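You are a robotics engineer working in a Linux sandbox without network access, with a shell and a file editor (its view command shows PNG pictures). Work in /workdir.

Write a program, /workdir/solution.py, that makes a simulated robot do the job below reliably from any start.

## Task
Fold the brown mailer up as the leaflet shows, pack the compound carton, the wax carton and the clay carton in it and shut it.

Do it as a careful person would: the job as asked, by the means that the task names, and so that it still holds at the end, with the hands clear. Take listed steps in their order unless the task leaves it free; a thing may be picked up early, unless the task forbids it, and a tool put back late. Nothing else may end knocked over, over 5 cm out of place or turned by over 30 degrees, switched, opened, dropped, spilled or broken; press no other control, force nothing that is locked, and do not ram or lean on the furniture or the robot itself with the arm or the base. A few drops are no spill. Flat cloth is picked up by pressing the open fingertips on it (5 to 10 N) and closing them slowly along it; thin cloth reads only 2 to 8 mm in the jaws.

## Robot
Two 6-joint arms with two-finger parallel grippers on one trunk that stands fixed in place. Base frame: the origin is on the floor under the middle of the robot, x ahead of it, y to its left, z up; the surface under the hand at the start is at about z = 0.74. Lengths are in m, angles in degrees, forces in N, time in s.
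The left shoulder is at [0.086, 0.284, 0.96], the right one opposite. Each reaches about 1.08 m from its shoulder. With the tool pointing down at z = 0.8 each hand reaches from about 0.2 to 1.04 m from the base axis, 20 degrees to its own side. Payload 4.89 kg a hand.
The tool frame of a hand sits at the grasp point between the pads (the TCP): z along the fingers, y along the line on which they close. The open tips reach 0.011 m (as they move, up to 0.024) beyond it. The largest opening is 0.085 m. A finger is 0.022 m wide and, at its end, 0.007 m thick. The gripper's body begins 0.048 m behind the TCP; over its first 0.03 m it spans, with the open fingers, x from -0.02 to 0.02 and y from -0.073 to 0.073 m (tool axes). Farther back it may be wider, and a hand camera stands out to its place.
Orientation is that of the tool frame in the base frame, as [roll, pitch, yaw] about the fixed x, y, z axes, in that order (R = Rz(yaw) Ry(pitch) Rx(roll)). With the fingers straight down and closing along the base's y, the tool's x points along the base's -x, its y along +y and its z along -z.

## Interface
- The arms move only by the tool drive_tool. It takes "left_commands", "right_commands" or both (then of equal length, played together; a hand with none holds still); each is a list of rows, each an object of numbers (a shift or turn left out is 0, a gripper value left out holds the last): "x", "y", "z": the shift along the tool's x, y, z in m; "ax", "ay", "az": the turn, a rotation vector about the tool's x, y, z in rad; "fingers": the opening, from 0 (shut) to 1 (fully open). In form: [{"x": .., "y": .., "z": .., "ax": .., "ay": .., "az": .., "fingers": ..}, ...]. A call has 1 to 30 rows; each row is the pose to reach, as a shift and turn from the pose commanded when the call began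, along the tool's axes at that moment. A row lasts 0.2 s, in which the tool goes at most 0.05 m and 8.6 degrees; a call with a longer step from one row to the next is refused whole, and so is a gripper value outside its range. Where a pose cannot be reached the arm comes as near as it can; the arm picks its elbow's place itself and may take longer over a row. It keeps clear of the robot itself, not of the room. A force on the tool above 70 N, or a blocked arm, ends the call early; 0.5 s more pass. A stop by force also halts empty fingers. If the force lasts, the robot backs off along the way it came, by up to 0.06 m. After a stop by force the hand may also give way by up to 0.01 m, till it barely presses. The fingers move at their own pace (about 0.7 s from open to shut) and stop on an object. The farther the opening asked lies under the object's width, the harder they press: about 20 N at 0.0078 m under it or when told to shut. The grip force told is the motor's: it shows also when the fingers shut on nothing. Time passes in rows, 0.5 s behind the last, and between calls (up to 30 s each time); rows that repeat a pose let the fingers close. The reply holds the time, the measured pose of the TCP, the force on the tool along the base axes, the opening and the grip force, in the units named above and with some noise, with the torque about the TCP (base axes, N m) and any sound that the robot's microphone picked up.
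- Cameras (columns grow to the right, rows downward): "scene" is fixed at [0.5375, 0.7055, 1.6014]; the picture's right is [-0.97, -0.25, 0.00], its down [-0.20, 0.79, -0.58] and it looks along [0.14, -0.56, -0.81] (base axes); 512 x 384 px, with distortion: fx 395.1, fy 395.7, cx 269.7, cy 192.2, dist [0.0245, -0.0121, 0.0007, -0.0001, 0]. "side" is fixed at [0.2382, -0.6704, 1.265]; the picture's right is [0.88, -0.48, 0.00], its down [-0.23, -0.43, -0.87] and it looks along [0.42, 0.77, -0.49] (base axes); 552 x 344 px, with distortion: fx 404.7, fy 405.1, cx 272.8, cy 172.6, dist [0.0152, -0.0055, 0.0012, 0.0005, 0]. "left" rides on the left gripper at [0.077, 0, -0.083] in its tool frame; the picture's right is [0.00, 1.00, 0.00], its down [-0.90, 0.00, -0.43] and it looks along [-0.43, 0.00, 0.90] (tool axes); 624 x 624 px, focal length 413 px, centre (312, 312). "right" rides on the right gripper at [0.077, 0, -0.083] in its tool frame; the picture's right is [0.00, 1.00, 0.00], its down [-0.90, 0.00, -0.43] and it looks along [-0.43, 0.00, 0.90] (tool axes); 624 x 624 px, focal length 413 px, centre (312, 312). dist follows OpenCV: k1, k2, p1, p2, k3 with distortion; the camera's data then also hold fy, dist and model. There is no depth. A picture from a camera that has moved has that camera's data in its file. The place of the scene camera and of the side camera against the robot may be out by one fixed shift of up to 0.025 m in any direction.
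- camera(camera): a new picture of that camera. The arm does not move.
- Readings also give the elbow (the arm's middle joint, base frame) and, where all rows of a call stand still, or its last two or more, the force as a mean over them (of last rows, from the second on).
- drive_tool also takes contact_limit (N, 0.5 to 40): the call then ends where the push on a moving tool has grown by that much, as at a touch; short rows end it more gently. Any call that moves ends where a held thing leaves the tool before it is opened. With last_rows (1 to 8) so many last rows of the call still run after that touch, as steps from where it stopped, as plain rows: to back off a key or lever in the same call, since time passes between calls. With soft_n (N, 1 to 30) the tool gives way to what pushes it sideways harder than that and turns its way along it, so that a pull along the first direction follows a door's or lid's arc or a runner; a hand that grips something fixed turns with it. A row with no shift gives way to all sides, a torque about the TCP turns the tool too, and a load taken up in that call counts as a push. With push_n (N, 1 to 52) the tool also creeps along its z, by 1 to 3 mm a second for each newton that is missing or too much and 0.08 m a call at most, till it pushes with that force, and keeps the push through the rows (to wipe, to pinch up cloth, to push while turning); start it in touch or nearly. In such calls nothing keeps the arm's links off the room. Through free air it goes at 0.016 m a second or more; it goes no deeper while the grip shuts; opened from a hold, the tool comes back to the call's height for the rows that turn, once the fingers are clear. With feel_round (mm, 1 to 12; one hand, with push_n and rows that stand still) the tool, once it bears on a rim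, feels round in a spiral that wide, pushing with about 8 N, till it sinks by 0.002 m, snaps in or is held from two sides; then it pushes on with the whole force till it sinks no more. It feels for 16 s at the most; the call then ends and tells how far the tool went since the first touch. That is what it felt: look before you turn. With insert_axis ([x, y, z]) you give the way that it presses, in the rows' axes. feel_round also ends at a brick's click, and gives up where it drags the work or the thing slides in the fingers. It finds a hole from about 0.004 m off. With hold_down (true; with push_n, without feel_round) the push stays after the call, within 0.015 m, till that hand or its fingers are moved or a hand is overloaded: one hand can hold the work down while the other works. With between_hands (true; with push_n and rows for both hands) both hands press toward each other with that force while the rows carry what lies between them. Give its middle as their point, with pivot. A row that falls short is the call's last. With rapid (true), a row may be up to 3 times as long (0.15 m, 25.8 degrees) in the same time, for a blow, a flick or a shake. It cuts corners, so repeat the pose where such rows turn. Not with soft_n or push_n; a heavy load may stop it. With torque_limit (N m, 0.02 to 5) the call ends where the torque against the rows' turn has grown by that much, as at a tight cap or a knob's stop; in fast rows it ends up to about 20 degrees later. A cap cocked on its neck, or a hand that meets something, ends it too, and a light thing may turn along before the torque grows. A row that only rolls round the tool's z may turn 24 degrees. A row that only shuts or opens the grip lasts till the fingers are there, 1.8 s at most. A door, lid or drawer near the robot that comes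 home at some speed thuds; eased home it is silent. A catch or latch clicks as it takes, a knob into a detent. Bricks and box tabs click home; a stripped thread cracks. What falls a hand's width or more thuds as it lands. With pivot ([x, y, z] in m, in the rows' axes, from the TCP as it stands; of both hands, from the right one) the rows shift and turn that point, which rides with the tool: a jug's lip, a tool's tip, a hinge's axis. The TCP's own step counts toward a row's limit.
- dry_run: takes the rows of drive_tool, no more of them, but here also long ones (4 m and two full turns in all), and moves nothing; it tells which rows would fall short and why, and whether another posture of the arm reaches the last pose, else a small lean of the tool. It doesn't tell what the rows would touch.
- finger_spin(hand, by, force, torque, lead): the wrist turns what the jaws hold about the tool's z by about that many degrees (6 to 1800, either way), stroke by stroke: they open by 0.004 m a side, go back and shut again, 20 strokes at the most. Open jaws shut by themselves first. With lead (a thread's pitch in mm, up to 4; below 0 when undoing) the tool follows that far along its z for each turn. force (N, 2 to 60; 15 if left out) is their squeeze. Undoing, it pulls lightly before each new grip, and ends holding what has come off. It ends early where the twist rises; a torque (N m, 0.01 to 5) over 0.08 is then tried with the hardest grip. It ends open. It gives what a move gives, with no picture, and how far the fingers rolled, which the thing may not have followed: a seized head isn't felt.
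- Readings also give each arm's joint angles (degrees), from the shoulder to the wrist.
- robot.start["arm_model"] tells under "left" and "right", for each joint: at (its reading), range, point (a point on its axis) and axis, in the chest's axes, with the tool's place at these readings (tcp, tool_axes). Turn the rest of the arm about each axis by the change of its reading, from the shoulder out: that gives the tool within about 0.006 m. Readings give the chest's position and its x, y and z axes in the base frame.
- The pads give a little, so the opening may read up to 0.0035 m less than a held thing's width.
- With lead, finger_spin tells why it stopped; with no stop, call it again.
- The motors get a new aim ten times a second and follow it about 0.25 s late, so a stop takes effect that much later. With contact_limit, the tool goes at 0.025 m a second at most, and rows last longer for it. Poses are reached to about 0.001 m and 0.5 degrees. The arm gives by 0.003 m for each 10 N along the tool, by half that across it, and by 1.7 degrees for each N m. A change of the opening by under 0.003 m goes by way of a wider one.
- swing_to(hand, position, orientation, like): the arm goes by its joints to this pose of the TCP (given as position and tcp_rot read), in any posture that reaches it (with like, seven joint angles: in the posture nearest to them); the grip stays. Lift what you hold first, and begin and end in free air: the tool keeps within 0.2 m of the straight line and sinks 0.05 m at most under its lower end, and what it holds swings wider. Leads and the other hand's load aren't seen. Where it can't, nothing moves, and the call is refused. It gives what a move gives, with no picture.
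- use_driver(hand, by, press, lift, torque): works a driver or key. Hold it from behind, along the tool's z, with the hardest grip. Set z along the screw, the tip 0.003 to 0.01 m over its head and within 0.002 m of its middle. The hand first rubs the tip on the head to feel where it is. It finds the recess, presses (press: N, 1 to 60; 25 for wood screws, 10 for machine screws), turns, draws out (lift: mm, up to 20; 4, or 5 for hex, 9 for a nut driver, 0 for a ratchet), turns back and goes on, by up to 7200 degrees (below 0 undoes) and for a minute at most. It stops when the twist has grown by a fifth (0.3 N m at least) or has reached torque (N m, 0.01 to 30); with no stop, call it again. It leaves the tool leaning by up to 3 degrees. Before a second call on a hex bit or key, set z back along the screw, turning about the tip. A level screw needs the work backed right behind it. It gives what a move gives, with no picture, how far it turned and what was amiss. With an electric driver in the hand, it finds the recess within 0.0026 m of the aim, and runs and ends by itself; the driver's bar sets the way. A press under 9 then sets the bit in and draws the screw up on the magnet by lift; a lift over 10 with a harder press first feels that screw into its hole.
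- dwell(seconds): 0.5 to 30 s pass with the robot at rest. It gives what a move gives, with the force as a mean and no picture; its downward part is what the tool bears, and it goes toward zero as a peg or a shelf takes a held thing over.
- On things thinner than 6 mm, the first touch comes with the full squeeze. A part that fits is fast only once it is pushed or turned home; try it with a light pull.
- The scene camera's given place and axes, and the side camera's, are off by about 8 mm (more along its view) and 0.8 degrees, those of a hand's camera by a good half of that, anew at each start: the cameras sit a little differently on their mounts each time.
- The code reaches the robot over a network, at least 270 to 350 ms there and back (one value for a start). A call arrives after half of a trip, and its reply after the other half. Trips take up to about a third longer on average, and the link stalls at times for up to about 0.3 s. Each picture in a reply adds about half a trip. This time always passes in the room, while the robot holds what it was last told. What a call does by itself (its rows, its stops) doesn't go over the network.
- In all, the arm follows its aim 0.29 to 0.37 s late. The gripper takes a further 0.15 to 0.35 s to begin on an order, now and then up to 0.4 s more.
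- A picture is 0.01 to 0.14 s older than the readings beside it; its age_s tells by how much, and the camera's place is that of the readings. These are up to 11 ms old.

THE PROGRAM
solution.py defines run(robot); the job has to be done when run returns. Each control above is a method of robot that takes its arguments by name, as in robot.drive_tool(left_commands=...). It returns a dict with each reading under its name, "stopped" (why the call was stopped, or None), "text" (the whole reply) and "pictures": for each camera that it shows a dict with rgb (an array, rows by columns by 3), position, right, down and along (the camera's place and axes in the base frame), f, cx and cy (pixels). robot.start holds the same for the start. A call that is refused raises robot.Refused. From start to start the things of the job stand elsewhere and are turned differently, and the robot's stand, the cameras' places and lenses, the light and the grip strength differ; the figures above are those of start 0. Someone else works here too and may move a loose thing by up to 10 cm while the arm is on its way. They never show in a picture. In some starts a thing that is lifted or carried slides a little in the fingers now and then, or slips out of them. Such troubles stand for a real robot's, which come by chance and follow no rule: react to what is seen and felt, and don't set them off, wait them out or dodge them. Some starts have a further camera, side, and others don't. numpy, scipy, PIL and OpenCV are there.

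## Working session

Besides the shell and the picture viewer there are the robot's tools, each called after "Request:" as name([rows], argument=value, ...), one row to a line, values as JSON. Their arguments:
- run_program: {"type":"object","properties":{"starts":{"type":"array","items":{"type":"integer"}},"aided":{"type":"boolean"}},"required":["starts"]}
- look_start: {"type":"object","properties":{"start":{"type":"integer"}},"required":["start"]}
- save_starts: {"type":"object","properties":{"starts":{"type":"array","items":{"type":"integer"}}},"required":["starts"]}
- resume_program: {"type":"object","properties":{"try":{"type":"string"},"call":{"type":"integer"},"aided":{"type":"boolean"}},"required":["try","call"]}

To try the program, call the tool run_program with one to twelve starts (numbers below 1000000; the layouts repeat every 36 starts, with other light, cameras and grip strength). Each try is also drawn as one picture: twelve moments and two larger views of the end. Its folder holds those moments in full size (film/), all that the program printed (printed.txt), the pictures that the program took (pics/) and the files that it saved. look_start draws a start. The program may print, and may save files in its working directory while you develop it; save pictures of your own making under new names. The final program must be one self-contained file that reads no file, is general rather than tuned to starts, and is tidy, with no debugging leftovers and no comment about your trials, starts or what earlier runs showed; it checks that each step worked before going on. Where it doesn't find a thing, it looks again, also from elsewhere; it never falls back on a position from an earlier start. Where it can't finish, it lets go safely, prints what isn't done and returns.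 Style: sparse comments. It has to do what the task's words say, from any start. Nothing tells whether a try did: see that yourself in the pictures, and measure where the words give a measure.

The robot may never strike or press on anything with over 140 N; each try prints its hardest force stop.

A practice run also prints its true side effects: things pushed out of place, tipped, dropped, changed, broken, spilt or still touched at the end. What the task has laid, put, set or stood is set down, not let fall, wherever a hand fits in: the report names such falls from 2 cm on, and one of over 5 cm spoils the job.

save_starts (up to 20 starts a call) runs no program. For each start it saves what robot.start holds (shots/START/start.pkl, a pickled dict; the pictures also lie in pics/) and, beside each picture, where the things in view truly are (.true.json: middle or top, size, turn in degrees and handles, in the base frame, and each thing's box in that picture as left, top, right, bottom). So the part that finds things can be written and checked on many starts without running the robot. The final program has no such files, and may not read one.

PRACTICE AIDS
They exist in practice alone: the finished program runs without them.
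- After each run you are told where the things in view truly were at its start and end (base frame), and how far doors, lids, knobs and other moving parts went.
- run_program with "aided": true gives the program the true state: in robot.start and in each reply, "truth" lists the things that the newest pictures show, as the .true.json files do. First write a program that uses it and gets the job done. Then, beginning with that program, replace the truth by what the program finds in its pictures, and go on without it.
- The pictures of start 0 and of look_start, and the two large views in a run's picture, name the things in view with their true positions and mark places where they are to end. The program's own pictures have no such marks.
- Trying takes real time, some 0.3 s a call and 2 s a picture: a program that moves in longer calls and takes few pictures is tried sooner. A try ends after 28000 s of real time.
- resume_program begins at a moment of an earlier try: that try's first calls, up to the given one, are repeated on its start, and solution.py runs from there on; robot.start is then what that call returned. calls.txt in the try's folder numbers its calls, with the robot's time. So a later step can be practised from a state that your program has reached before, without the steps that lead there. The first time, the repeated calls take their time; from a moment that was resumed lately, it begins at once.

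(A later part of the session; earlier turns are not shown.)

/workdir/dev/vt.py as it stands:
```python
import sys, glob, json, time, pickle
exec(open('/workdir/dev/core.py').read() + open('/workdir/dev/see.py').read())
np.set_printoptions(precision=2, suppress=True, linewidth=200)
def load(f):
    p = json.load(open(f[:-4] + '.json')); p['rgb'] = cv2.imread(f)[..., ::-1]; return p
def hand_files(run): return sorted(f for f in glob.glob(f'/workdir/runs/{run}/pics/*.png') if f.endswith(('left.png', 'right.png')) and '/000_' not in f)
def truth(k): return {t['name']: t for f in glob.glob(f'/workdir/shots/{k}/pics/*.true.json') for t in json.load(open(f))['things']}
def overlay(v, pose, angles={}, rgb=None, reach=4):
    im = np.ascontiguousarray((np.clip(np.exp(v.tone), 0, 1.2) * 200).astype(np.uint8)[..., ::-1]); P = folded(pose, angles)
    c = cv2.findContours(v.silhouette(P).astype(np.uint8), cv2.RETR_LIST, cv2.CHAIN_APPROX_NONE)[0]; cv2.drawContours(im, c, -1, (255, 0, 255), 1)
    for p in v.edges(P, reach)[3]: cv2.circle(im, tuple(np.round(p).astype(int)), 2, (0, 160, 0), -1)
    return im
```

```bash
cd /workdir/dev; cat see.py
```

```text
TABLE = 740
CARTONS = {'compound': (115, 36, 18), 'wax': (75, 50, 17), 'clay': (85, 45, 16)}
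DYE = {'compound': (-12, .3), 'wax': (204, .15), 'clay': (115, .22)}
FINGERS = np.array([(0, 624), (0, 560), (165, 450), (215, 455), (235, 370), (270, 345), (355, 345), (390, 370), (410, 455), (460, 450), (624, 560), (624, 624)])


def oblong(x0, x1, y0, y1):
    return [(x0, y0), (x1, y0), (x1, y1), (x0, y1)]


def blank():
    """Each panel of the flat blank: its parent, a point on its crease, the crease's direction and its outline."""
    panels = {'base': (None, (0, 0), (1, 0), oblong(-108.2, 108.2, -69, 69)),
              'front': ('base', (0, -69), (-1, 0), oblong(-105, 105, -144, -69)),
              'back': ('base', (0, 69), (1, 0), oblong(-105, 105, 69, 144)),
              'lid': ('back', (0, 144), (1, 0), oblong(-97, 97, 144, 278.5)),
              'tuck': ('lid', (0, 278.5), (1, 0), [(-92, 278.5), (92, 278.5), (92, 326), (86, 340), (72, 346.5), (-72, 346.5), (-86, 340), (-92, 326)])}
    ear = np.array([(105, 72.5), (166, 72.5), (168.5, 75), (168.5, 127), (144, 139), (105, 141.3)])
    wing = [(97, 146), (108, 148), (120, 154), (135, 168), (150, 186), (162, 204), (162, 249), (97, 271)]
    for s, side in HAND.items():
        for name, parent, x, outline in (('front ear', 'front', 105, ear * (1, -1)), ('back ear', 'back', 105, ear), ('wing', 'lid', 97, wing),
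                                         ('outer', 'base', 108.2, oblong(108.2, 183.2, -70.5, 70.5)),
                                         ('top', side + ' outer', 183.2, oblong(183.2, 190.1, -66, 66)),
                                         ('inner', side + ' top', 190.1, [(190.1, -65.3), (263.8, -62.6), (263.8, 62.6), (190.1, 65.3)])):
            panels[f'{side} {name}'] = parent, (s * x, 0), (0, -s), np.multiply(outline, (s, 1))
    return panels


def border(outline):
    """Points along a panel's edge, each on both faces and a little farther along."""
    points = []
    for a, b in zip(outline, np.roll(outline, -1, 0)):
        length = np.linalg.norm(b - a)
        n = max(1, int(length / 8))
        for k in range(n):
            p = a + (b - a) * (k + .5) / n
            points.append([(*p, 1.5), (*p, -1.5), (*p + (b - a) / length, 1.5)])
    return np.array(points)


PANELS = blank()
OUTLINE = np.concatenate([panel[3] for panel in PANELS.values()])
BORDERS = {name: border(np.array(panel[3], float)) for name, panel in PANELS.items()}


def folded(pose, angles):
    """Turn and shift of each panel, for the mailer at (x, y, yaw) with its creases bent by these angles."""
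    placed = {None: (cv2.Rodrigues(np.radians([0., 0, pose[2]]))[0], np.r_[pose[:2], TABLE + 1.5])}
    for name, (parent, point, axis, _) in PANELS.items():
        R, t = placed[parent]
        if angles.get(name):
            Q, p = cv2.Rodrigues(np.radians(angles[name]) * np.r_[axis, 0.])[0], np.r_[point, 0]
            R, t = R @ Q, t + R @ (p - Q @ p)
        placed[name] = R, t
    return placed


def faces(placed):
    return [np.array([(*p, z) for z in (-1.5, 1.5) for p in PANELS[name][3]]) @ placed[name][0].T + placed[name][1] for name in PANELS]


def sample(image, uv):
    uv = uv.astype(np.float32)
    return cv2.remap(image, uv[..., 0], uv[..., 1], cv2.INTER_LINEAR)


class View:
    """A hand camera's picture. `error` is that camera's shift (mm) and turn (degrees) on its mount."""

    def __init__(self, picture, error):
        self.error = error
        self.place = 1000 * np.array(picture['position'])
        self.axes = Rot.from_matrix([picture[k] for k in ('right', 'down', 'along')]).as_matrix()
        self.f, self.centre = picture['f'], np.array([picture['cx'], picture['cy']]) - .5
        rgb = cv2.GaussianBlur(np.asarray(picture['rgb'], np.float32), (0, 0), .7)
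        self.clear = cv2.fillPoly(np.ones(rgb.shape[:2], np.uint8), [FINGERS], 0).astype(np.float32)
        white = np.median(rgb[rgb[..., 2] >= np.percentile(rgb[..., 2], 88)], 0)
        self.tone = np.log(rgb / white + .04).astype(np.float32)
        self.brown = self.tone[..., 0] - self.tone[..., 2]
        green = self.tone[..., 1] - self.tone[..., 2]
        card = (self.brown > .3) & (green > .3 * self.brown) & (green < .9 * self.brown)
        self.votes = self.clear * (self.tone[..., 0] > -2) * (1. * card - ((np.abs(self.brown) < .2) & (self.tone[..., 2] > -1))).astype(np.float32)

    def project(self, points, error=None):
        error = self.error if error is None else error
        q = ((points - self.place) @ self.axes.T - error[:3]) @ cv2.Rodrigues(np.radians(error[3:]))[0]
        return self.f * q[..., :2] / np.maximum(q[..., 2:], 1) + self.centre

    def ground(self, uv, z):
        ray = np.r_[(uv - self.centre) / self.f, 1] @ self.axes
        return (self.place + ray * (z - self.place[2]) / ray[2])[:2]

    def silhouette(self, placed):
        mask = np.zeros(self.brown.shape, np.uint8)
        for face in faces(placed):
            cv2.fillConvexPoly(mask, cv2.convexHull((self.project(face) * 16).astype(np.int32)), 1, shift=4)
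        return mask.astype(np.float32)

    def edges(self, placed, reach):
        """Pair points of the model's silhouette with the nearest step from brown card to paler ground."""
        local = np.concatenate(list(BORDERS.values()))
        panel = np.repeat(np.arange(len(PANELS)), [len(b) for b in BORDERS.values()])
        uv = self.project(np.concatenate([b @ placed[name][0].T + placed[name][1] for name, b in BORDERS.items()]))
        tangent = uv[:, 2] - uv[:, 0]
        normal = tangent[:, ::-1] * (1, -1) / np.linalg.norm(tangent, axis=1, keepdims=True).clip(1e-6)
        local, panel, uv, normal = np.r_[local, local], np.r_[panel, panel], np.r_[uv, uv], np.r_[normal, -normal]
        every, face = np.arange(len(uv)), np.einsum('ijk,ik->ij', uv[:, :2], normal).argmax(1)
        local, uv = local[every, face], uv[every, face]

        def across(image, offsets):
            return sample(image, uv[:, None] + np.array(offsets)[:, None] * normal[:, None])
        inside = across(self.silhouette(placed), [-5, -3, 2, 4, 7]) > .5
        due = (inside == [1, 1, 0, 0, 0]).all(1) & (across(self.clear, [-reach - 2, reach + 2]) > .9).all(1)
        offsets = np.arange(-reach - 2, reach + 3)
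        brown, blue = across(self.brown, offsets), across(self.tone[..., 2].copy(), offsets)
        step = brown[:, :-2] - brown[:, 2:]
        k = (step[:, 1:-1] * (1 - .4 * np.abs(offsets[2:-2]) / reach)).argmax(1) + 1
        a, b, c = (step[every, k + d] for d in (-1, 0, 1))
        shift = offsets[k + 1] + np.clip((c - a) / 2 / (2 * b - a - c).clip(1e-6), -1, 1)
        due &= across(self.tone[..., 2].copy(), [4, 7]).max(1) > -1.6
        found = due & (b > .13) & (brown[every, k + 3] < .3) & (blue[every, k + 3] > -1.6)
        return panel[found], local[found], normal[found], (uv + shift[:, None] * normal)[found], due.sum()

    def cartons(self, name, floor=TABLE):
        """Frames of the patches that have this carton's colour and outline, the best first."""
        (hue, level), size = DYE[name], CARTONS[name]
        dye, stray = np.moveaxis((self.tone[..., ::2] - self.tone[..., 1:2]) @ turn2(hue), 2, 0)
        dye *= np.abs(stray) < .4 * dye + .015
        near = cv2.dilate((dye > level).astype(np.uint8), np.ones((19, 19))) > 0
        glare = self.tone.min(2) > .16
        mask = cv2.morphologyEx(((near & (dye > level / 2.5) | glare) * self.clear).astype(np.uint8), cv2.MORPH_CLOSE, np.ones((9, 9)))
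        ways = np.array([(cos(a), sin(a)) for a in range(0, 360, 10)]).T
        corners = np.array([(x, y, z) for x in (-.5, .5) for y in (-.5, .5) for z in (0, 1)]) * size
        found = []
        for patch in cv2.findContours(mask, cv2.RETR_EXTERNAL, cv2.CHAIN_APPROX_SIMPLE)[0]:
            if cv2.contourArea(patch) < 200 or near[patch[:, 0, 1], patch[:, 0, 0]].mean() < .3:
                continue
            span = (patch[:, 0] @ ways).max(0)

            def misfit(p):
                return (self.project(np.c_[corners[:, :2] @ turn2(p[2]).T + p[:2], corners[:, 2] + floor]) @ ways).max(0) - span
            middle = self.ground(patch[:, 0].mean(0), floor + size[2])
            fit = min((least_squares(misfit, [*middle, yaw]) for yaw in (0, 60, 120)), key=lambda fit: fit.cost)
            off = np.sqrt(np.mean(fit.fun ** 2)) * np.linalg.norm(self.place - [*fit.x[:2], floor]) / self.f
            if off < 4.5:
                found.append((off, Frame(fit.x, fit.x[2], floor)))
        return sorted(found, key=lambda f: f[0])


def fit_mailer(views, pose, angles=None, loose=None, reaches=(14, 7, 4), mounts=()):
    """Fit the pose, the `loose` angles (name: spread) and the `mounts` (camera errors) to the silhouettes."""
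    angles, loose = dict(angles or {}), loose or {}
    prior = np.r_[pose, [angles.get(name, 0) for name in loose], np.zeros(6 * len(mounts))]
    spread = np.r_[40, 40, 10, list(loose.values()), [5, 5, 9, .5, .5, .5] * len(mounts)]
    x, first = prior.copy(), 3 + len(loose)

    def model(x):
        return folded(x[:3], {**angles, **dict(zip(loose, x[3:]))})

    def misfit(x):
        placed = model(x)
        R, t = (np.array([placed[name][k] for name in PANELS]) for k in (0, 1))
        errors = {id(e): x[first + 6 * k:first + 6 * k + 6] for k, e in enumerate(mounts)}
        return np.concatenate([((view.project(np.einsum('nij,nj->ni', R[panel], local) + t[panel], errors.get(id(view.error))) - uv) * normal).sum(1)
                               for view, (panel, local, normal, uv, _) in zip(views, pairs)])
    for reach in reaches:
        pairs = [view.edges(model(x), reach) for view in views]
        x = least_squares(lambda x: np.r_[misfit(x), (x - prior) / spread], x, loss='cauchy', f_scale=reach / 5, x_scale=spread, max_nfev=25).x
        for k, error in enumerate(mounts):
            error[:] = x[first + 6 * k:first + 6 * k + 6]
    good = (np.abs(misfit(x)) < 1.5).sum()
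    return x[:3], {**angles, **dict(zip(loose, x[3:]))}, good / max(40, sum(p[4] for p in pairs))


def cover(views, pose, angles):
    placed = folded(pose, angles)
    return sum(np.vdot(view.votes, view.silhouette(placed)) for view in views)


def search_pose(views, pose, angles):
    shifts = [(x, y, yaw) for x in range(-125, 126, 25) for y in range(-125, 126, 25) for yaw in range(-36, 37, 12)]
    pose = max((np.add(pose, d) for d in shifts), key=lambda p: cover(views, p, angles))
    return max((pose + np.divide(d, 3) for d in shifts if max(map(abs, d)) < 26), key=lambda p: cover(views, p, angles))


def search_angle(views, pose, angles, name):
    """The crease's angle that covers the most brown; where the outline can't tell, the expected one."""
    return max(range(0, 111, 5), key=lambda a: cover(views, pose, {**angles, name: a}) - 6 * abs(a - angles[name]))


GRID = np.stack(np.meshgrid(np.arange(152., 1250, 4), np.arange(-750., 750, 4), indexing='ij'), -1)


def cell(xy):
    return np.round((np.asarray(xy) - GRID[0, 0]) / 4).astype(int)


def from_above(view, image):
    """The image laid on the table's grid, and where it was in sight."""
    uv = view.project(np.dstack([GRID, np.full(GRID.shape[:2], TABLE)]))
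    return sample(image, uv), sample(view.clear, uv) > .99


def footprint(pose, offset=0):
    mask = np.zeros(GRID.shape[:2], np.uint8)
    for face in faces(folded(pose, {})):
        cv2.fillConvexPoly(mask, cv2.convexHull(cell(face[:, :2] + offset)[:, ::-1].astype(np.int32)), 1)
    return mask


def find_blank(views):
    """Rough pose of the flat blank, wherever it lies."""
    votes = 0
    for view in views:
        brown, seen = from_above(view, view.brown)
        votes = votes + seen * np.where((brown > .3) & (brown < 1.1), 1, -1)
    votes = np.pad(np.sign(votes).astype(np.float32), 90)
    middle, best = cell((700, 0)), (-np.inf, None)
    for yaw in range(0, 360, 3):
        shape = footprint((*GRID[tuple(middle)], yaw))[middle[0] - 90:middle[0] + 91, middle[1] - 90:middle[1] + 91]
        scores = cv2.matchTemplate(votes, 2. * shape.astype(np.float32) - cv2.dilate(shape, np.ones((9, 9))), cv2.TM_CCORR)
        at = np.unravel_index(scores.argmax(), scores.shape)
        best = max(best, (scores[at], (*GRID[at], yaw)))
    return np.array(best[1])


def table_edge(views):
    """x of the table's near edge: the longest step from dark floor to pale top."""
    steps = 0
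    for view in views:
        (blue, seen), (brown, _) = from_above(view, view.tone[..., 2].copy()), from_above(view, view.brown)
        seen &= np.abs(brown) < .3
        steps = steps + (np.clip(blue[2:] - blue[:-2], 0, .3) * seen[2:] * seen[:-2]).sum(1)
    return GRID[1 + steps[:cell((680, 0))[0]].argmax(), 0, 0]


def bare_table(views):
    """Where some view shows nothing but plain, pale table."""
    bare = False
    for view in views:
        contrast = cv2.morphologyEx(view.tone[..., 1], cv2.MORPH_GRADIENT, np.ones((3, 3)))
        plain = (np.ptp(view.tone, axis=2) < .2) & (view.tone[..., 1] > -1) & (contrast < .09)
        plain, seen = from_above(view, cv2.erode(cv2.medianBlur(plain.astype(np.uint8), 3), np.ones((3, 3))))
        bare = bare | seen & (plain > 0)
    _, labels, stats, _ = cv2.connectedComponentsWithStats((~bare).astype(np.uint8))
    return bare | (stats[labels, cv2.CC_STAT_AREA] < 12)


def patch(frame, size):
    corners = [frame.point((x * size[0], y * size[1], 0))[:2] for x, y in oblong(-.5, .5, -.5, .5)]
    return cv2.fillConvexPoly(np.zeros(GRID.shape[:2], np.uint8), cell(corners)[:, ::-1].astype(np.int32), 1)


def distance_to(mask):
    return 4 * cv2.distanceTransform((mask == 0).astype(np.uint8), cv2.DIST_L2, 5)
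```

```bash
cd /workdir; ls runs | tail -20; cat runs/026_start29/log.txt | cut -c1-230 | tail -120
```

```text
018_start6
019_start6
020_start6
021_start6
022_start6
023_start6
024_start12
024_start14
024_start3
025_start0
025_start25
025_start26
025_start29
026_start10
026_start14
026_start18
026_start29
026_start33
026_start5
027_start18
  255 slid     r(-30 39 55.5) f(-0.4 1.3 1.5) | B128 Lid1 | off [-2.  1.] -0
  258 b145     r(-30 25 45.6) f(0.5 6.5 6.2) | B140 lbe-7 rbe-7 | off [-2. -1.] -0
  261 b156     r(-30 18 39.6) f(-0.5 9.2 11.7) | B147 lbe-23 rbe-23 | off [-2. -3.] -0
  267 done     | rfe-11 lbe-7 rbe-7 | off [-2. -3.] -0
  268 LOOK [19] [0.92] 0.2s prior [0.8 2.3 0.3] err [ 0.7  0.9 -0.3] {'B': (80, 80)} 
  280 LOOK [20] [0.92] 0.1s prior [ 0.7  0.9 -0.3] err [ 1.   0.9 -0.4] {'B': (80, 147)} 
  293 hold     l(-45 -5 5.7) f(4.5 -0.4 38.7) | B80 | off [-1. -1.] 0
  296 LOOK [21] [0.43, 0.17] 1.1s prior [ 1.   1.1 -0.4] err [ 1.   1.1 -0.4] {'B': (147, 80)} BAD
  305 e90      r(114 28 30.2) f(1.1 0.8 0.6) | B92 rbe87 | off [-1. -0.] -1
  308 e160     r(67 48 29.0) f(0.9 -0.3 0.4) | B71 rbe151 | off [-1. -0.] -1
  310 ear      r(201 19 51.5) f(0.1 -0.0 0.2) | rbe80 | off [-1. -0.] -1
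  315 e90      r(112 -27 29.3) f(0.9 0.0 0.3) | F92 rfe90 | off [-1.  0.] -1
  318 e160     r(66 -50 29.7) f(0.7 0.2 0.1) | F74 rfe154 | off [-1.  0.] -1
  320 ear      r(201 -18 50.2) f(-0.6 -1.2 -0.1) | rfe81 | off [-1.  0.] -1
  325 LOOK [22] [0.85] 0.2s prior [ 0.6 -0.1  1. ] err [1.3 0.4 0.6] {'rfe': (79, 81), 'rbe': (80, 80)} 
  334 LOOK [23] [0.87] 0.1s prior [1.3 0.4 0.6] err [ 0.1 -1.6  0.5]  
  349 hold     r(44 -5 5.8) f(-2.9 -1.0 40.0) |  | off [-0.  1.] -0
  352 LOOK [24] [0.82] 0.1s prior [ 0.1 -1.4  0.5] err [-0.6 -2.2  0.5]  
  360 e90      l(-114 29 30.0) f(-1.0 0.6 0.2) | B92 lbe87 | off [1. 2.] -0
  363 e160     l(-65 48 30.5) f(-0.7 -0.6 0.7) | B72 lbe148 | off [1. 2.] -0
  365 ear      l(-201 20 50.3) f(0.2 -0.6 0.7) | lbe78 | off [1. 2.] -0
  370 e90      l(-112 -28 30.8) f(-1.0 -0.7 -0.1) | F90 lfe89 | off [0. 2.] -0
  373 e160     l(-65 -49 30.6) f(-0.9 0.6 0.0) | F72 lfe156 | off [0. 2.] -0
  375 ear      l(-200 -22 49.5) f(-0.7 -0.7 -0.2) | lfe83 | off [0. 2.] -0
  380 LOOK [25] [0.89] 0.1s prior [-0.4 -2.2  0.5] err [ 0.9 -1.7  0.5] {'lfe': (83, 83), 'lbe': (80, 78)} 
  393 edge     l(-274 -0 0.8) f(-6.1 -0.9 0.6) | lT0 lI0 | off [-1.  2.] -0
  395 lift25   l(-267 0 34.5) f(-7.2 -1.3 1.4) | lT13 lI13 | off [0. 2.] -0
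  398 lift50   l(-246 0 61.7) f(-4.6 -1.1 3.5) | lfe82 lT15 lI38 | off [0. 2.] -0
  401 lift75   l(-213 0 75.4) f(-2.1 -0.3 3.2) | lT13 lI68 | off [0. 2.] -0
  402 lifted   l(-265 1 70.8) f(0.2 -0.2 -0.4) | lT2 lI32 | off [0. 2.] -0
  411 o90      l(-67 -11 97.6) f(-1.4 0.4 1.4) | lfe101 lbe100 lO93 lT12 lI58 | off [0. 2.] -0
  415 back     l(-251 -9 168.6) f(-1.3 -0.3 0.4) | lfe83 lbe78 lT3 lI33 | off [0. 2.] -0
  417 LOOK [26] [0.74] 0.2s prior [ 0.2 -1.6  0.5] err [ 1.1 -1.6  0.5] {'lO': (44, 93), 'lI': (39, 33)} 
  426 LOOK [27] [0.72] 0.2s prior [ 1.1 -1.6  0.5] err [0.6 0.9 0.4] {'lO': (97, 46), 'lI': (46, 33)} 
  440 hold     l(-45 -4 5.8) f(7.4 0.3 39.8) | lfe82 lO44 | off [-0. -1.] -0
  443 LOOK [28] [0.81] 0.3s prior [1.4 0.8 0.4] err [1.2 0.6 0.4] {'lI': (79, 33)} 
  456 edge     r(273 -0 1.4) f(5.6 0.0 0.6) |  | off [-1. -1.] -0
  458 lift25   r(265 -0 34.8) f(6.8 0.2 1.6) | rT13 rI13 | off [-1. -1.] -0
  461 lift50   r(244 -0 61.7) f(4.8 -0.4 3.7) | rT15 rI38 | off [-1. -1.] -0
  464 lift75   r(211 -1 75.3) f(2.1 0.2 4.0) | rT13 rI68 | off [-1. -1.] -0
  465 lifted   r(263 -0 70.6) f(-0.8 -0.5 0.0) | rT2 rI32 | off [-1. -1.] -0
  474 o90      r(66 -11 98.2) f(1.0 0.4 1.7) | rfe96 rbe96 rO92 rT12 rI60 | off [-2. -1.] -0
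  478 back     | Lid0 rfe81 rT3 rI33 | off [-2. -1.] -0
  480 LOOK [29] [0.85] 0.3s prior [1.2 0.3 0.4] err [1.2 1.  0.4] {'rO': (44, 92), 'rI': (35, 33)} 
  490 LOOK [30] [0.63] 0.2s prior [1.2 1.  0.4] err [0.9 0.5 0.4] {'rO': (101, 44)} 
  498 ears     l(-114 -1 80.3) f(0.6 0.7 1.0) g85.3 |  | off [-1. -1.] -0
  503 drawn    l(-100 0 66.3) f(-0.6 0.1 5.4) g49.0 | F90 B90 lfe95 lbe92 lO40 | off [-1. -1.] -0
  509 ears     l(-112 1 77.4) f(-0.5 0.4 0.1) g85.2 | F83 B80 lfe82 lbe78 | off [-1. -1.] -0
  513 drawn    l(-101 -0 71.7) f(-1.2 -0.7 8.8) g61.3 | F92 B91 Lid-2 lfe96 lbe90 lO34 lI32 | off [2. 0.] -0
  517 hold     l(-101 -0 68.7) f(0.4 -2.1 22.5) g64.9 | B92 lfe95 lW-1 | off [2. 1.] -0
  520 LOOK [31] [0.95] 0.4s prior [-2.2 -0.6  0.4] err [0.3 1.7 0.4] {'rO': (35, 92)} 
  526 o90      r(138 -11 81.3) f(0.7 0.5 1.2) g64.2 | rfe89 rbe89 rO76 rT7 rI47 | off [-0. -2.] -0
  532 r90      r(85 -10 60.4) f(-0.7 -0.9 2.0) g61.8 | rfe90 rbe90 rO88 rT12 rI89 | off [-0. -2.] -0
  535 r130     r(87 -9 39.4) f(-0.4 -0.1 2.9) g49.6 | rO90 rT11 rI120 | off [-0. -2.] -0
  539 r160     r(97 -10 30.2) f(-1.1 -0.8 1.0) g26.8 | rT25 rI134 lW0 | off [-0. -2.] -0
  541 r180     r(105 -10 29.2) f(-5.7 0.4 -0.1) g12.5 | lfe94 lbe89 rT49 rI126 | off [ 2. -2.] -0
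  553 down     r(105 -10 17.0) f(1.6 -1.0 8.9) g9.2 | F91 B91 Lid-1 rT60 rI120 rW-1 | off [ 0. -0.] -0
      heard click, click
  556 pushed   r(105 -8 5.1) f(3.1 -6.4 38.1) g9.6 | rT94 rI86 | off [ 0. -0.] -0 tilt1 heard=click, click
  559 seated   |  | off [ 0. -0.] -0 tilt1
  561 LOOK [32] [0.95] 0.2s prior [0.7 0.5 0.4] err [ 2.9 -0.5  0.6]  
  567 o90      l(-140 -11 83.9) f(-0.4 0.3 0.8) g63.8 | lfe89 lO79 lT5 lI39 | off [-3.  0.] -1
  572 r90      l(-84 -10 59.8) f(-4.7 -0.1 2.2) g62.6 | lfe90 lbe90 lO90 lT11 rT95 lI88 | off [-2.  0.] -1
  575 r130     l(-88 -9 39.2) f(-4.1 0.3 4.0) g47.9 | lT12 lI120 | off [-2.  0.] -1
  578 r160     l(-97 -10 30.5) f(-4.9 -0.0 2.6) g31.2 | lT22 lI132 | off [-2.  0.] -1
  582 r180     l(-106 -10 28.7) f(-2.2 -1.4 0.3) g9.2 | lT57 lI122 | off [-2.  0.] -1
  593 down     l(-105 -9 14.4) f(-0.1 0.7 2.7) g9.2 | lT59 lI121 | off [-1.  1.] 0
      heard click, click
  596 pushed   l(-105 -7 5.3) f(-3.1 -7.4 40.5) g9.6 | lT94 lI86 | off [0. 1.] 0 tilt1 heard=click, click
  599 seated   | lT95 | off [0. 1.] 0 tilt1
  608 LOOK [33] [1.0] 0.2s prior [ 1.4 -2.3 -0.4] err [ 1.6  1.5 -0.5]  
  613 SPOT [34] compound [ 872.1  241.2 -180. ] err [-1.9 -0.8  0. ]
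  613 carton compound l(-248 225 189.6) f(0.2 1.3 0.2) | rT93 | off [-2. -1.] 1
  620 grasp    l(-246 221 4.0) f(-0.1 0.1 0.8) g35.9 |  | off [-2. -1.] 1
  622 LOOK [35] [1.0] 0.2s prior [ 1.6  1.5 -0.5] err [ 1.5  1.6 -0.5]  
  637 set      l(-33 3 7.1) f(0.4 -1.0 1.5) g35.9 | lT94 | off [-2. -2.] 0
  644 inside compound -33 3 -0 l(0 -11 208.9) f(-0.1 -0.7 0.7) |  | off [-2. -2.] 0
  652 aside    l(-33 1 9.8) f(0.4 -0.2 0.2) |  | off [-2. -2.] 0
  661 SPOT [37] wax [ 728.  -516.4 -262.4] err [-1.  -1.4 -0.4]
  661 carton wax |  | off [-2. -2.] 0
  668 grasp    r(512 80 6.3) f(0.1 -0.0 0.1) g50.0 |  | off [-2. -2.] 0
  670 LOOK [38] [1.0] 0.2s prior [ 1.5  1.6 -0.5] err [ 1.9 -0.5 -0.3]  
  684 set      l(-171 -47 249.3) f(-1.2 0.8 -1.0) r(33 3 9.4) f(-0.7 0.1 -0.4) g50.0 |  | off [-2.  0.] 0
  692 inside wax 35 4 0 |  | off [-2.  0.] 0
  699 aside    r(17 2 8.8) f(-0.0 -0.2 0.0) |  | off [-2.  0.] 0
  708 SPOT [40] clay [ 894.1 -516.9 -184.1] err [ 1.1 -1.9 -0.1]
  708 carton clay | Lid0 | off [-2.  0.] 0
  714 grasp    r(511 247 4.1) f(-0.1 -0.1 0.0) g44.8 |  | off [-2.  0.] 0
  716 LOOK [41] [1.0] 0.1s prior [ 1.9 -0.5 -0.3] err [ 2.  -0.5 -0.3]  
  733 set      r(-6 3 6.8) f(-0.0 0.1 1.0) g44.8 |  | off [-2.  0.] 0
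  740 inside clay -4 6 0 |  | off [-2.  0.] 0
  744 LOOK [43] [1.0] 0.2s prior [ 2.  -0.5 -0.3] err [ 1.4  1.4 -0.5]  
  756 hold     l(-107 -30 77.8) f(1.6 -0.8 39.9) g56.0 |  | off [-1. -1.] 1 tilt1
  758 LOOK [44] [0.97] 0.2s prior [0.8 0.7 0.5] err [1.  1.6 0.5]  
  768 w90      r(106 62 127.5) f(2.1 0.6 0.2) g71.2 | rW82 | off [-1. -3.] -1 tilt1
  772 w160     r(59 64 128.7) f(0.9 -1.0 -0.5) g17.2 | Lid-3 rI87 rW161 | off [-1. -2.] -1 tilt1
  776 wing     r(231 -19 200.1) f(-0.0 0.8 -0.6) g52.7 | B90 Lid-1 rW88 | off [-1. -2.] -1
  779 LOOK [45] [0.96] 0.4s prior [1.  1.  0.5] err [1.5 0.5 0.4] {'F': (110, 91), 'rW': (92, 88)} 
  791 LOOK [46] [0.99] 0.2s prior [1.4 0.5 0.4] err [ 1.6 -0.7  0.5]  
  804 hold     r(107 -32 75.3) f(-0.3 -2.8 37.7) g58.2 |  | off [-3.  2.] -1
  806 LOOK [47] [0.97] 0.2s prior [ 3.  -2.2  0.5] err [ 1.4 -0.7  0.5]  
  816 w90      l(-106 62 127.6) f(-2.1 0.5 0.5) g71.3 | lT93 lW89 | off [-1.  1.] -0
  820 w160     l(-59 64 128.3) f(-1.1 -0.5 -0.2) g17.0 | Lid-2 lW162 | off [-1.  1.] -0
  825 wing     l(-230 -19 200.9) f(1.0 -0.3 0.4) g52.1 | B91 Lid-1 lW90 | off [-1.  1.] -0
  827 LOOK [48] [0.91] 0.5s prior [ 1.5 -0.4  0.5] err [ 2.4 -0.7  0.5] {'lW': (91, 90)} 
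  837 grip     | Tk0 | off [-2.  1.] -0
  841 bent     l(-10 80 213.1) f(3.9 -1.9 3.9) g2.9 | B85 Lid-10 Tk91 | off [-2.  1.] -0
  845 tuck     | B90 Lid1 Tk47 | off [-2.  1.] -0
  849 LOOK [49] [0.96] 0.2s prior [ 2.6 -0.6  0.5] err [ 2.1 -0.3  0.5] {'Tk': (50, 47)} 
  861 LOOK [50] [0.99] 0.2s prior [1.8 0.1 0.5] err [0.6 2.1 0.4]  
  876 l40      l(0 -14 164.2) f(-0.1 -1.2 2.9) g70.9 r(200 -19 139.4) f(1.0 0.5 -0.2) | B91 Lid39 Tk79 rT92 | off [-1. -2.] -0
  881 fence    l(1 -14 164.2) f(-0.8 -2.9 3.1) g71.2 r(1 83 54.7) f(0.3 -0.6 -0.4) | Tk78 | off [-1. -0.] 1
  884 l55      l(0 -25 133.2) f(-0.3 -3.2 3.6) g47.3 r(1 83 54.9) f(0.8 1.0 0.9) | Lid52 Tk110 | off [-1.  4.] -0
  888 l70      l(1 -38 100.2) f(0.1 -1.5 0.9) g49.6 r(1 83 54.6) f(0.0 1.0 0.2) | Lid67 Tk105 rW89 | off [-1.  4.] -0
  890 l73      l(1 -58 115.9) f(-0.1 -0.3 2.7) g71.0 r(1 83 54.5) f(-0.3 -0.0 -0.3) | Lid71 Tk104 | off [-1.  1.] -0
  894 l91      l(1 -63 82.8) f(0.2 0.9 4.8) g71.0 r(1 83 54.5) f(0.0 0.0 0.1) | F89 Lid91 Tk89 | off [-1.  1.] -0
  900 shut     l(-0 -63 140.6) f(0.2 -0.1 0.4) g70.4 r(171 -50 249.6) f(-1.3 0.1 -0.1) | lI87 | off [-1.  1.] -0
  902 LOOK [51] [0.96] 0.2s prior [ 0.7 -0.9  0.4] err [ 1.4  1.9 -0.1]  
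  909 pressed  l(0 -52 74.5) f(-1.0 -1.5 6.7) |  | off [-1. -2.] 0
  915 LOOK [52] [1.0] 0.2s prior [ 1.4  1.9 -0.1] err [ 1.4  2.3 -0.2]  
```

```bash
cd /workdir; cat dev/reach.py; cat dev/v6.py; cat dev/simaid.py; cat dev/lay.py; sed -n 1,80p dev/sim.py | cut -c1-200
```

```text
def run(robot):
    j = Job(robot); j.box = Frame((533, 0), -90, 746); j.follow = lambda: 0; j.log = lambda *a: 0
    j.both({s: [PERCH] for s in HAND})
    for s in HAND:
        def at(end, a):
            ly = np.interp(a, (0, 45, 90, 155), (22, 0, -3, -10) if end > 0 else (-24, -6, 0, 4))
            return 105 + 45 * cos(a) + 8 * sin(a), end * (73 - 45 * sin(a) + 8 * cos(a)), 40, -90, 59, ly
        for p in BESIDE, (200, 20, 50, -90, 59, 0), (225, -110, 90, -90, 59, -10), (180, -122, 45, -90, 59, -24), at(-1, -30), at(-1, 0), at(-1, 30), BESIDE, PERCH, FACING, PERCH:
            try: j.go(s, p, wait=1)
            except Failed: print('FAILED', end=' ')
            t = j.arms.last['text']; e = j.tip(s) - p[:3]
            print(s, np.round(p), e.round(), np.round(j.arms.read(s, 'joint angles')), t[:330].replace('\n', ' ') if np.abs(e).max() > 3 else '')
run = guarded(run)
exec(open('/workdir/dev/vt.py').read())
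def looks(run):
    F = hand_files(run); R = pickle.load(open(f'/workdir/runs/{run}/looks.pkl', 'rb'))
    for r in R: r['views'] = lambda r=r: [View(load(F[n]), r['mounts'][s]) for n, s in zip(r['n'], r['side'])]
    return R
if __name__ == '__main__':
    run = sys.argv[1]; R = looks(run); ims = []
    for k in map(int, sys.argv[2:]):
        r = R[k]; V = r['views'](); p, a, sh = fit_mailer(V, r.get('true', r['pose']), r.get('true_angles', r['angles']), r['slack'])
        print(k, r['n'], sh, p - r.get('true', r['pose']))
        ims += [overlay(v, p, a) for v in V]
    ims += [ims[0] * 0] * (-len(ims) % min(len(ims), 4))
    cv2.imwrite('/workdir/dev/m2.png', np.vstack([np.hstack([cv2.resize(i, (480, 480), interpolation=cv2.INTER_AREA) for i in ims[k:k + 4]]) for k in range(0, len(ims), 4)]))
def sim_locate(self, views, bent=()):
    if self.holder: self.follow()
    self.place_box(true_frame(self.arms.last).pose); self.angles = true_angles(self); return True
class FakeView:
    def __init__(s, j): s.j = j
    def cartons(s, name, floor=TABLE):
        f = true_frame(s.j.arms.last, name + ' carton'); f.origin[2] = floor; return [(0, f)]
def sim_survey(self):
    self.views_from(HIGH); v = self.views_from((160, 600, 330, 90)); self.arms.move({s: [ROOM(s, 200, 600, 330, 0, 10)] for s in HAND}); self.views_from((150, 600, 330, -90, 25))
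    import os
    self.box = true_frame(self.arms.last); self.spot_cartons(v, CARTONS); edge = 1000 * float(os.environ.get('EDGE', .42))
    self.goal = Frame((np.clip(edge + 160, 545, 645), 0), -90, TABLE)
    self.room = np.minimum(distance_to((np.abs(GRID[..., 1]) > 560) | (GRID[..., 0] > edge + 560)), GRID[..., 0] - edge + 25); return True
Job.locate, Job.survey, Job.view = sim_locate, sim_survey, lambda self, s: FakeView(self)
def sim_close(self, f=Job.close):
    self.arms.robot.m.opt.noslip_iterations = 5; f(self)
Job.close = sim_close
exec(open('/workdir/dev/vt.py').read())
for k in range(36):
    T = truth(k); m = T['brown mailer']
    print(k, (np.array(m['centre'][:2])*1000).round().astype(int).tolist(), round(wrap(m['yaw']+90)), ' | '.join(f"{n[:9]} {int(t['centre'][0]*1000)},{int(t['centre'][1]*1000)}" + (f",{t.get('yaw')}" if 'carton' in n else '') for n, t in sorted(T.items()) if 'mailer' not in n and 'centre' in t))
"""Rough home-made stand-in for the cell, for rehearsing motions."""
import sys, pickle, json, time, os
import numpy as np, cv2, mujoco
from scipy.spatial.transform import Rotation as Rot
HANDS = ('left', 'right')
T = 1.5
def mir(p): return [(-x, y) for x, y in p][::-1]
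def rect(x0, x1, y0, y1): return [(x0, y0), (x1, y0), (x1, y1), (x0, y1)]
EAR = [(105, 72.5), (166, 72.5), (168.5, 75), (168.5, 127), (144, 140), (105, 142)]
WING = [(97, 146), (108, 148), (120, 154), (135, 168), (150, 186), (162, 204), (162, 249), (97, 271)]
P = {'base': (None, None, None, rect(-108, 108, -69, 69), 0),
     'front wall': ('base', (0, -69), (-1, 0), rect(-105, 105, -144, -69), 210),
     'back wall': ('base', (0, 69), (1, 0), rect(-105, 105, 69, 144), 210),
     'lid': ('back wall', (0, 144), (1, 0), rect(-97, 97, 144, 278.5), 194),
     'tuck flap': ('lid', (0, 278.5), (1, 0), [(-92, 278.5), (92, 278.5), (92, 326), (86, 340), (72, 346.5), (-72, 346.5), (-86, 340), (-92, 326)], 184)}
for s, n in ((1, 'right'), (-1, 'left')):
    f = (lambda p: p) if s > 0 else mir
    P[n + ' back ear'] = ('back wall', (105 * s, 107), (0, -s), f(EAR), 70)
    P[n + ' front ear'] = ('front wall', (105 * s, -107), (0, -s), f([(x, -y) for x, y in EAR][::-1]), 70)
    P[n + ' lid wing'] = ('lid', (97 * s, 209), (0, -s), f(WING), 125)
    P[n + ' outer wall'] = ('base', (108.2 * s, 0), (0, -s), f(rect(108.2, 183.2, -70.5, 70.5)), 138)
    P[n + ' wall top'] = (n + ' outer wall', (183.2 * s, 0), (0, -s), f(rect(183.2, 190.1, -66, 66)), 141)
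    P[n + ' inner wall'] = (n + ' wall top', (190.1 * s, 0), (0, -s), f(rect(190.1, 263.3, -65, 65)), 132)
MU_PAD, MU_CARD = float(os.environ.get('MU_PAD', 0.65)), float(os.environ.get('MU_CARD', 0.55))
TOPLIM = float(os.environ.get('TOPLIM', 176))
def card_xml(c, yaw):
    assets, ex = '', ''
    def body(n):
        nonlocal assets, ex
        par, piv, ax, poly, w = P[n]
        v = ' '.join(f'{x/1000} {y/1000} {z/1000}' for x, y in poly for z in (-T, T))
        assets += f'<mesh name="{n}" vertex="{v}"/>'
        if par is None:
            s = f'<body name="base" pos="{c[0]} {c[1]} 0.7415" euler="0 0 {yaw}"><freejoint/>'
        else:
            hi = TOPLIM if 'wall top' in n or 'inner' in n else 176
            s = f'<body name="{n}"><joint name="{n}" pos="{piv[0]/1000} {piv[1]/1000} 0" axis="{ax[0]} {ax[1]} 0" damping="{w*1.5e-5}" armature="2e-5" frictionloss="1e-3" solreffriction=".004 1" solim
        if len(poly) == 4:
            a = np.array(poly) / 1000; m = a.mean(0); h = (a.max(0) - a.min(0)) / 2
            s += f'<geom class="card" name="{n}" type="box" pos="{m[0]} {m[1]} 0" size="{h[0]} {h[1]} {T/1000}"/>'
        else: s += f'<geom class="card" name="{n}" type="mesh" mesh="{n}"/>'
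        return s + ''.join(body(k) for k in P if P[k][0] == n) + '</body>'
    b = body('base')
    for n in ('left', 'right'):
        ex += f'<exclude body1="{n} outer wall" body2="{n} inner wall"/>' * 0
    return assets, b, ex
def hand_xml(h):
    s = f'<body name="{h}" gravcomp="1"><freejoint name="{h}"/><inertial pos="0 0 0" mass="1" diaginertia=".01 .01 .01"/>'
    s += '<geom class="hand" type="cylinder" pos="0 0 -.125" size=".038 .04"/><geom class="hand" type="box" pos="0 0 -.07" size=".02 .033 .022"/>'
    s += '<geom class="hand" type="cylinder" pos="0 0 -.22" size=".04 .06"/>'
    s += '<geom class="hand" type="box" pos=".084 0 -.097" euler="0 -25 0" size=".015 .015 .015"/><geom class="hand" type="box" pos=".055 0 -.11" size=".02 .006 .005"/><geom class="hand" type="box" po
    eq = ''
    for k, a in (('a', 0), ('b', 180)):
        n = h + k
        s += f'''<body name="{n}0" pos="0 0 -.1392" euler="0 0 {a}" gravcomp="1">
<body name="{n}d" pos="0 .0306 .0549" gravcomp="1"><joint name="{n}d" class="f"/><geom class="hand" type="box" pos="0 .0345 .02" euler="-7 0 0" size=".012 .006 .029"/><geom class="hand" type="box" pos
<body name="{n}s" pos="0 .0132 .0609" gravcomp="1"><joint name="{n}s" class="f" range="-1 48"/><geom class="hand" type="box" pos="0 .0185 .022" euler="-40 0 0" size=".0175 .005 .032"/>
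<body name="{n}f" pos="0 .037 .044" gravcomp="1"><joint name="{n}f" class="f"/><geom class="hand" type="box" pos="0 .009 -.002" euler="-20 0 0" size=".0125 .014 .006"/>
<geom class="hand" type="box" pos="0 .003 .022" size=".011 .0035 .016"/><geom class="pad" name="{n}p" type="box" pos="0 -.0039 .02577" size=".011 .0037 .01875"/></body></body></body>'''
        eq += f'<joint joint1="{n}d" joint2="{n}s" solref=".004 1" solimp=".99 .999 .001"/><joint joint1="{n}f" joint2="{n}s" polycoef="0 -1 0 0 0" solref=".004 1" solimp=".99 .999 .001"/>'
    eq += f'<joint joint1="{h}as" joint2="{h}bs" solref=".004 1" solimp=".99 .999 .001"/>'
    s += '</body>'
    for k, (r, l) in enumerate(((.045, .05), (.045, .065), (.042, .196))):
        s += f'<body name="{h}L{k}" mocap="true" pos="0 0 3"><geom class="hand" type="capsule" size="{r} {l}" rgba=".5 .6 .8 1"/></body>'
    return s, eq

class Arm:
    def __init__(s, m):
        s.at = np.radians(m['at']); s.pt = np.array(m['point']) + [0, 0, .96]; s.ax = np.array(m['axis']); s.rng = np.radians(m['range'])
        s.tcp = np.array(m['tcp']) + [0, 0, .96]; s.R = Rot.from_matrix(np.array(m['tool_axes']).T).as_matrix(); s.q = s.at.copy()
    def fk(s, q):
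        R = np.eye(3); t = np.zeros(3); pts, axs = [], []
        for i in range(7):
            pts.append(R @ s.pt[i] + t); axs.append(R @ s.ax[i])
            Q = cv2.Rodrigues(s.ax[i] * (q[i] - s.at[i]))[0]
            t = t + R @ (s.pt[i] - Q @ s.pt[i]); R = R @ Q
        return R @ s.tcp + t, R @ s.R, np.array(pts), np.array(axs)
    def ik(s, p, R, it=12):
        q = s.q.copy()
        for _ in range(it):
```

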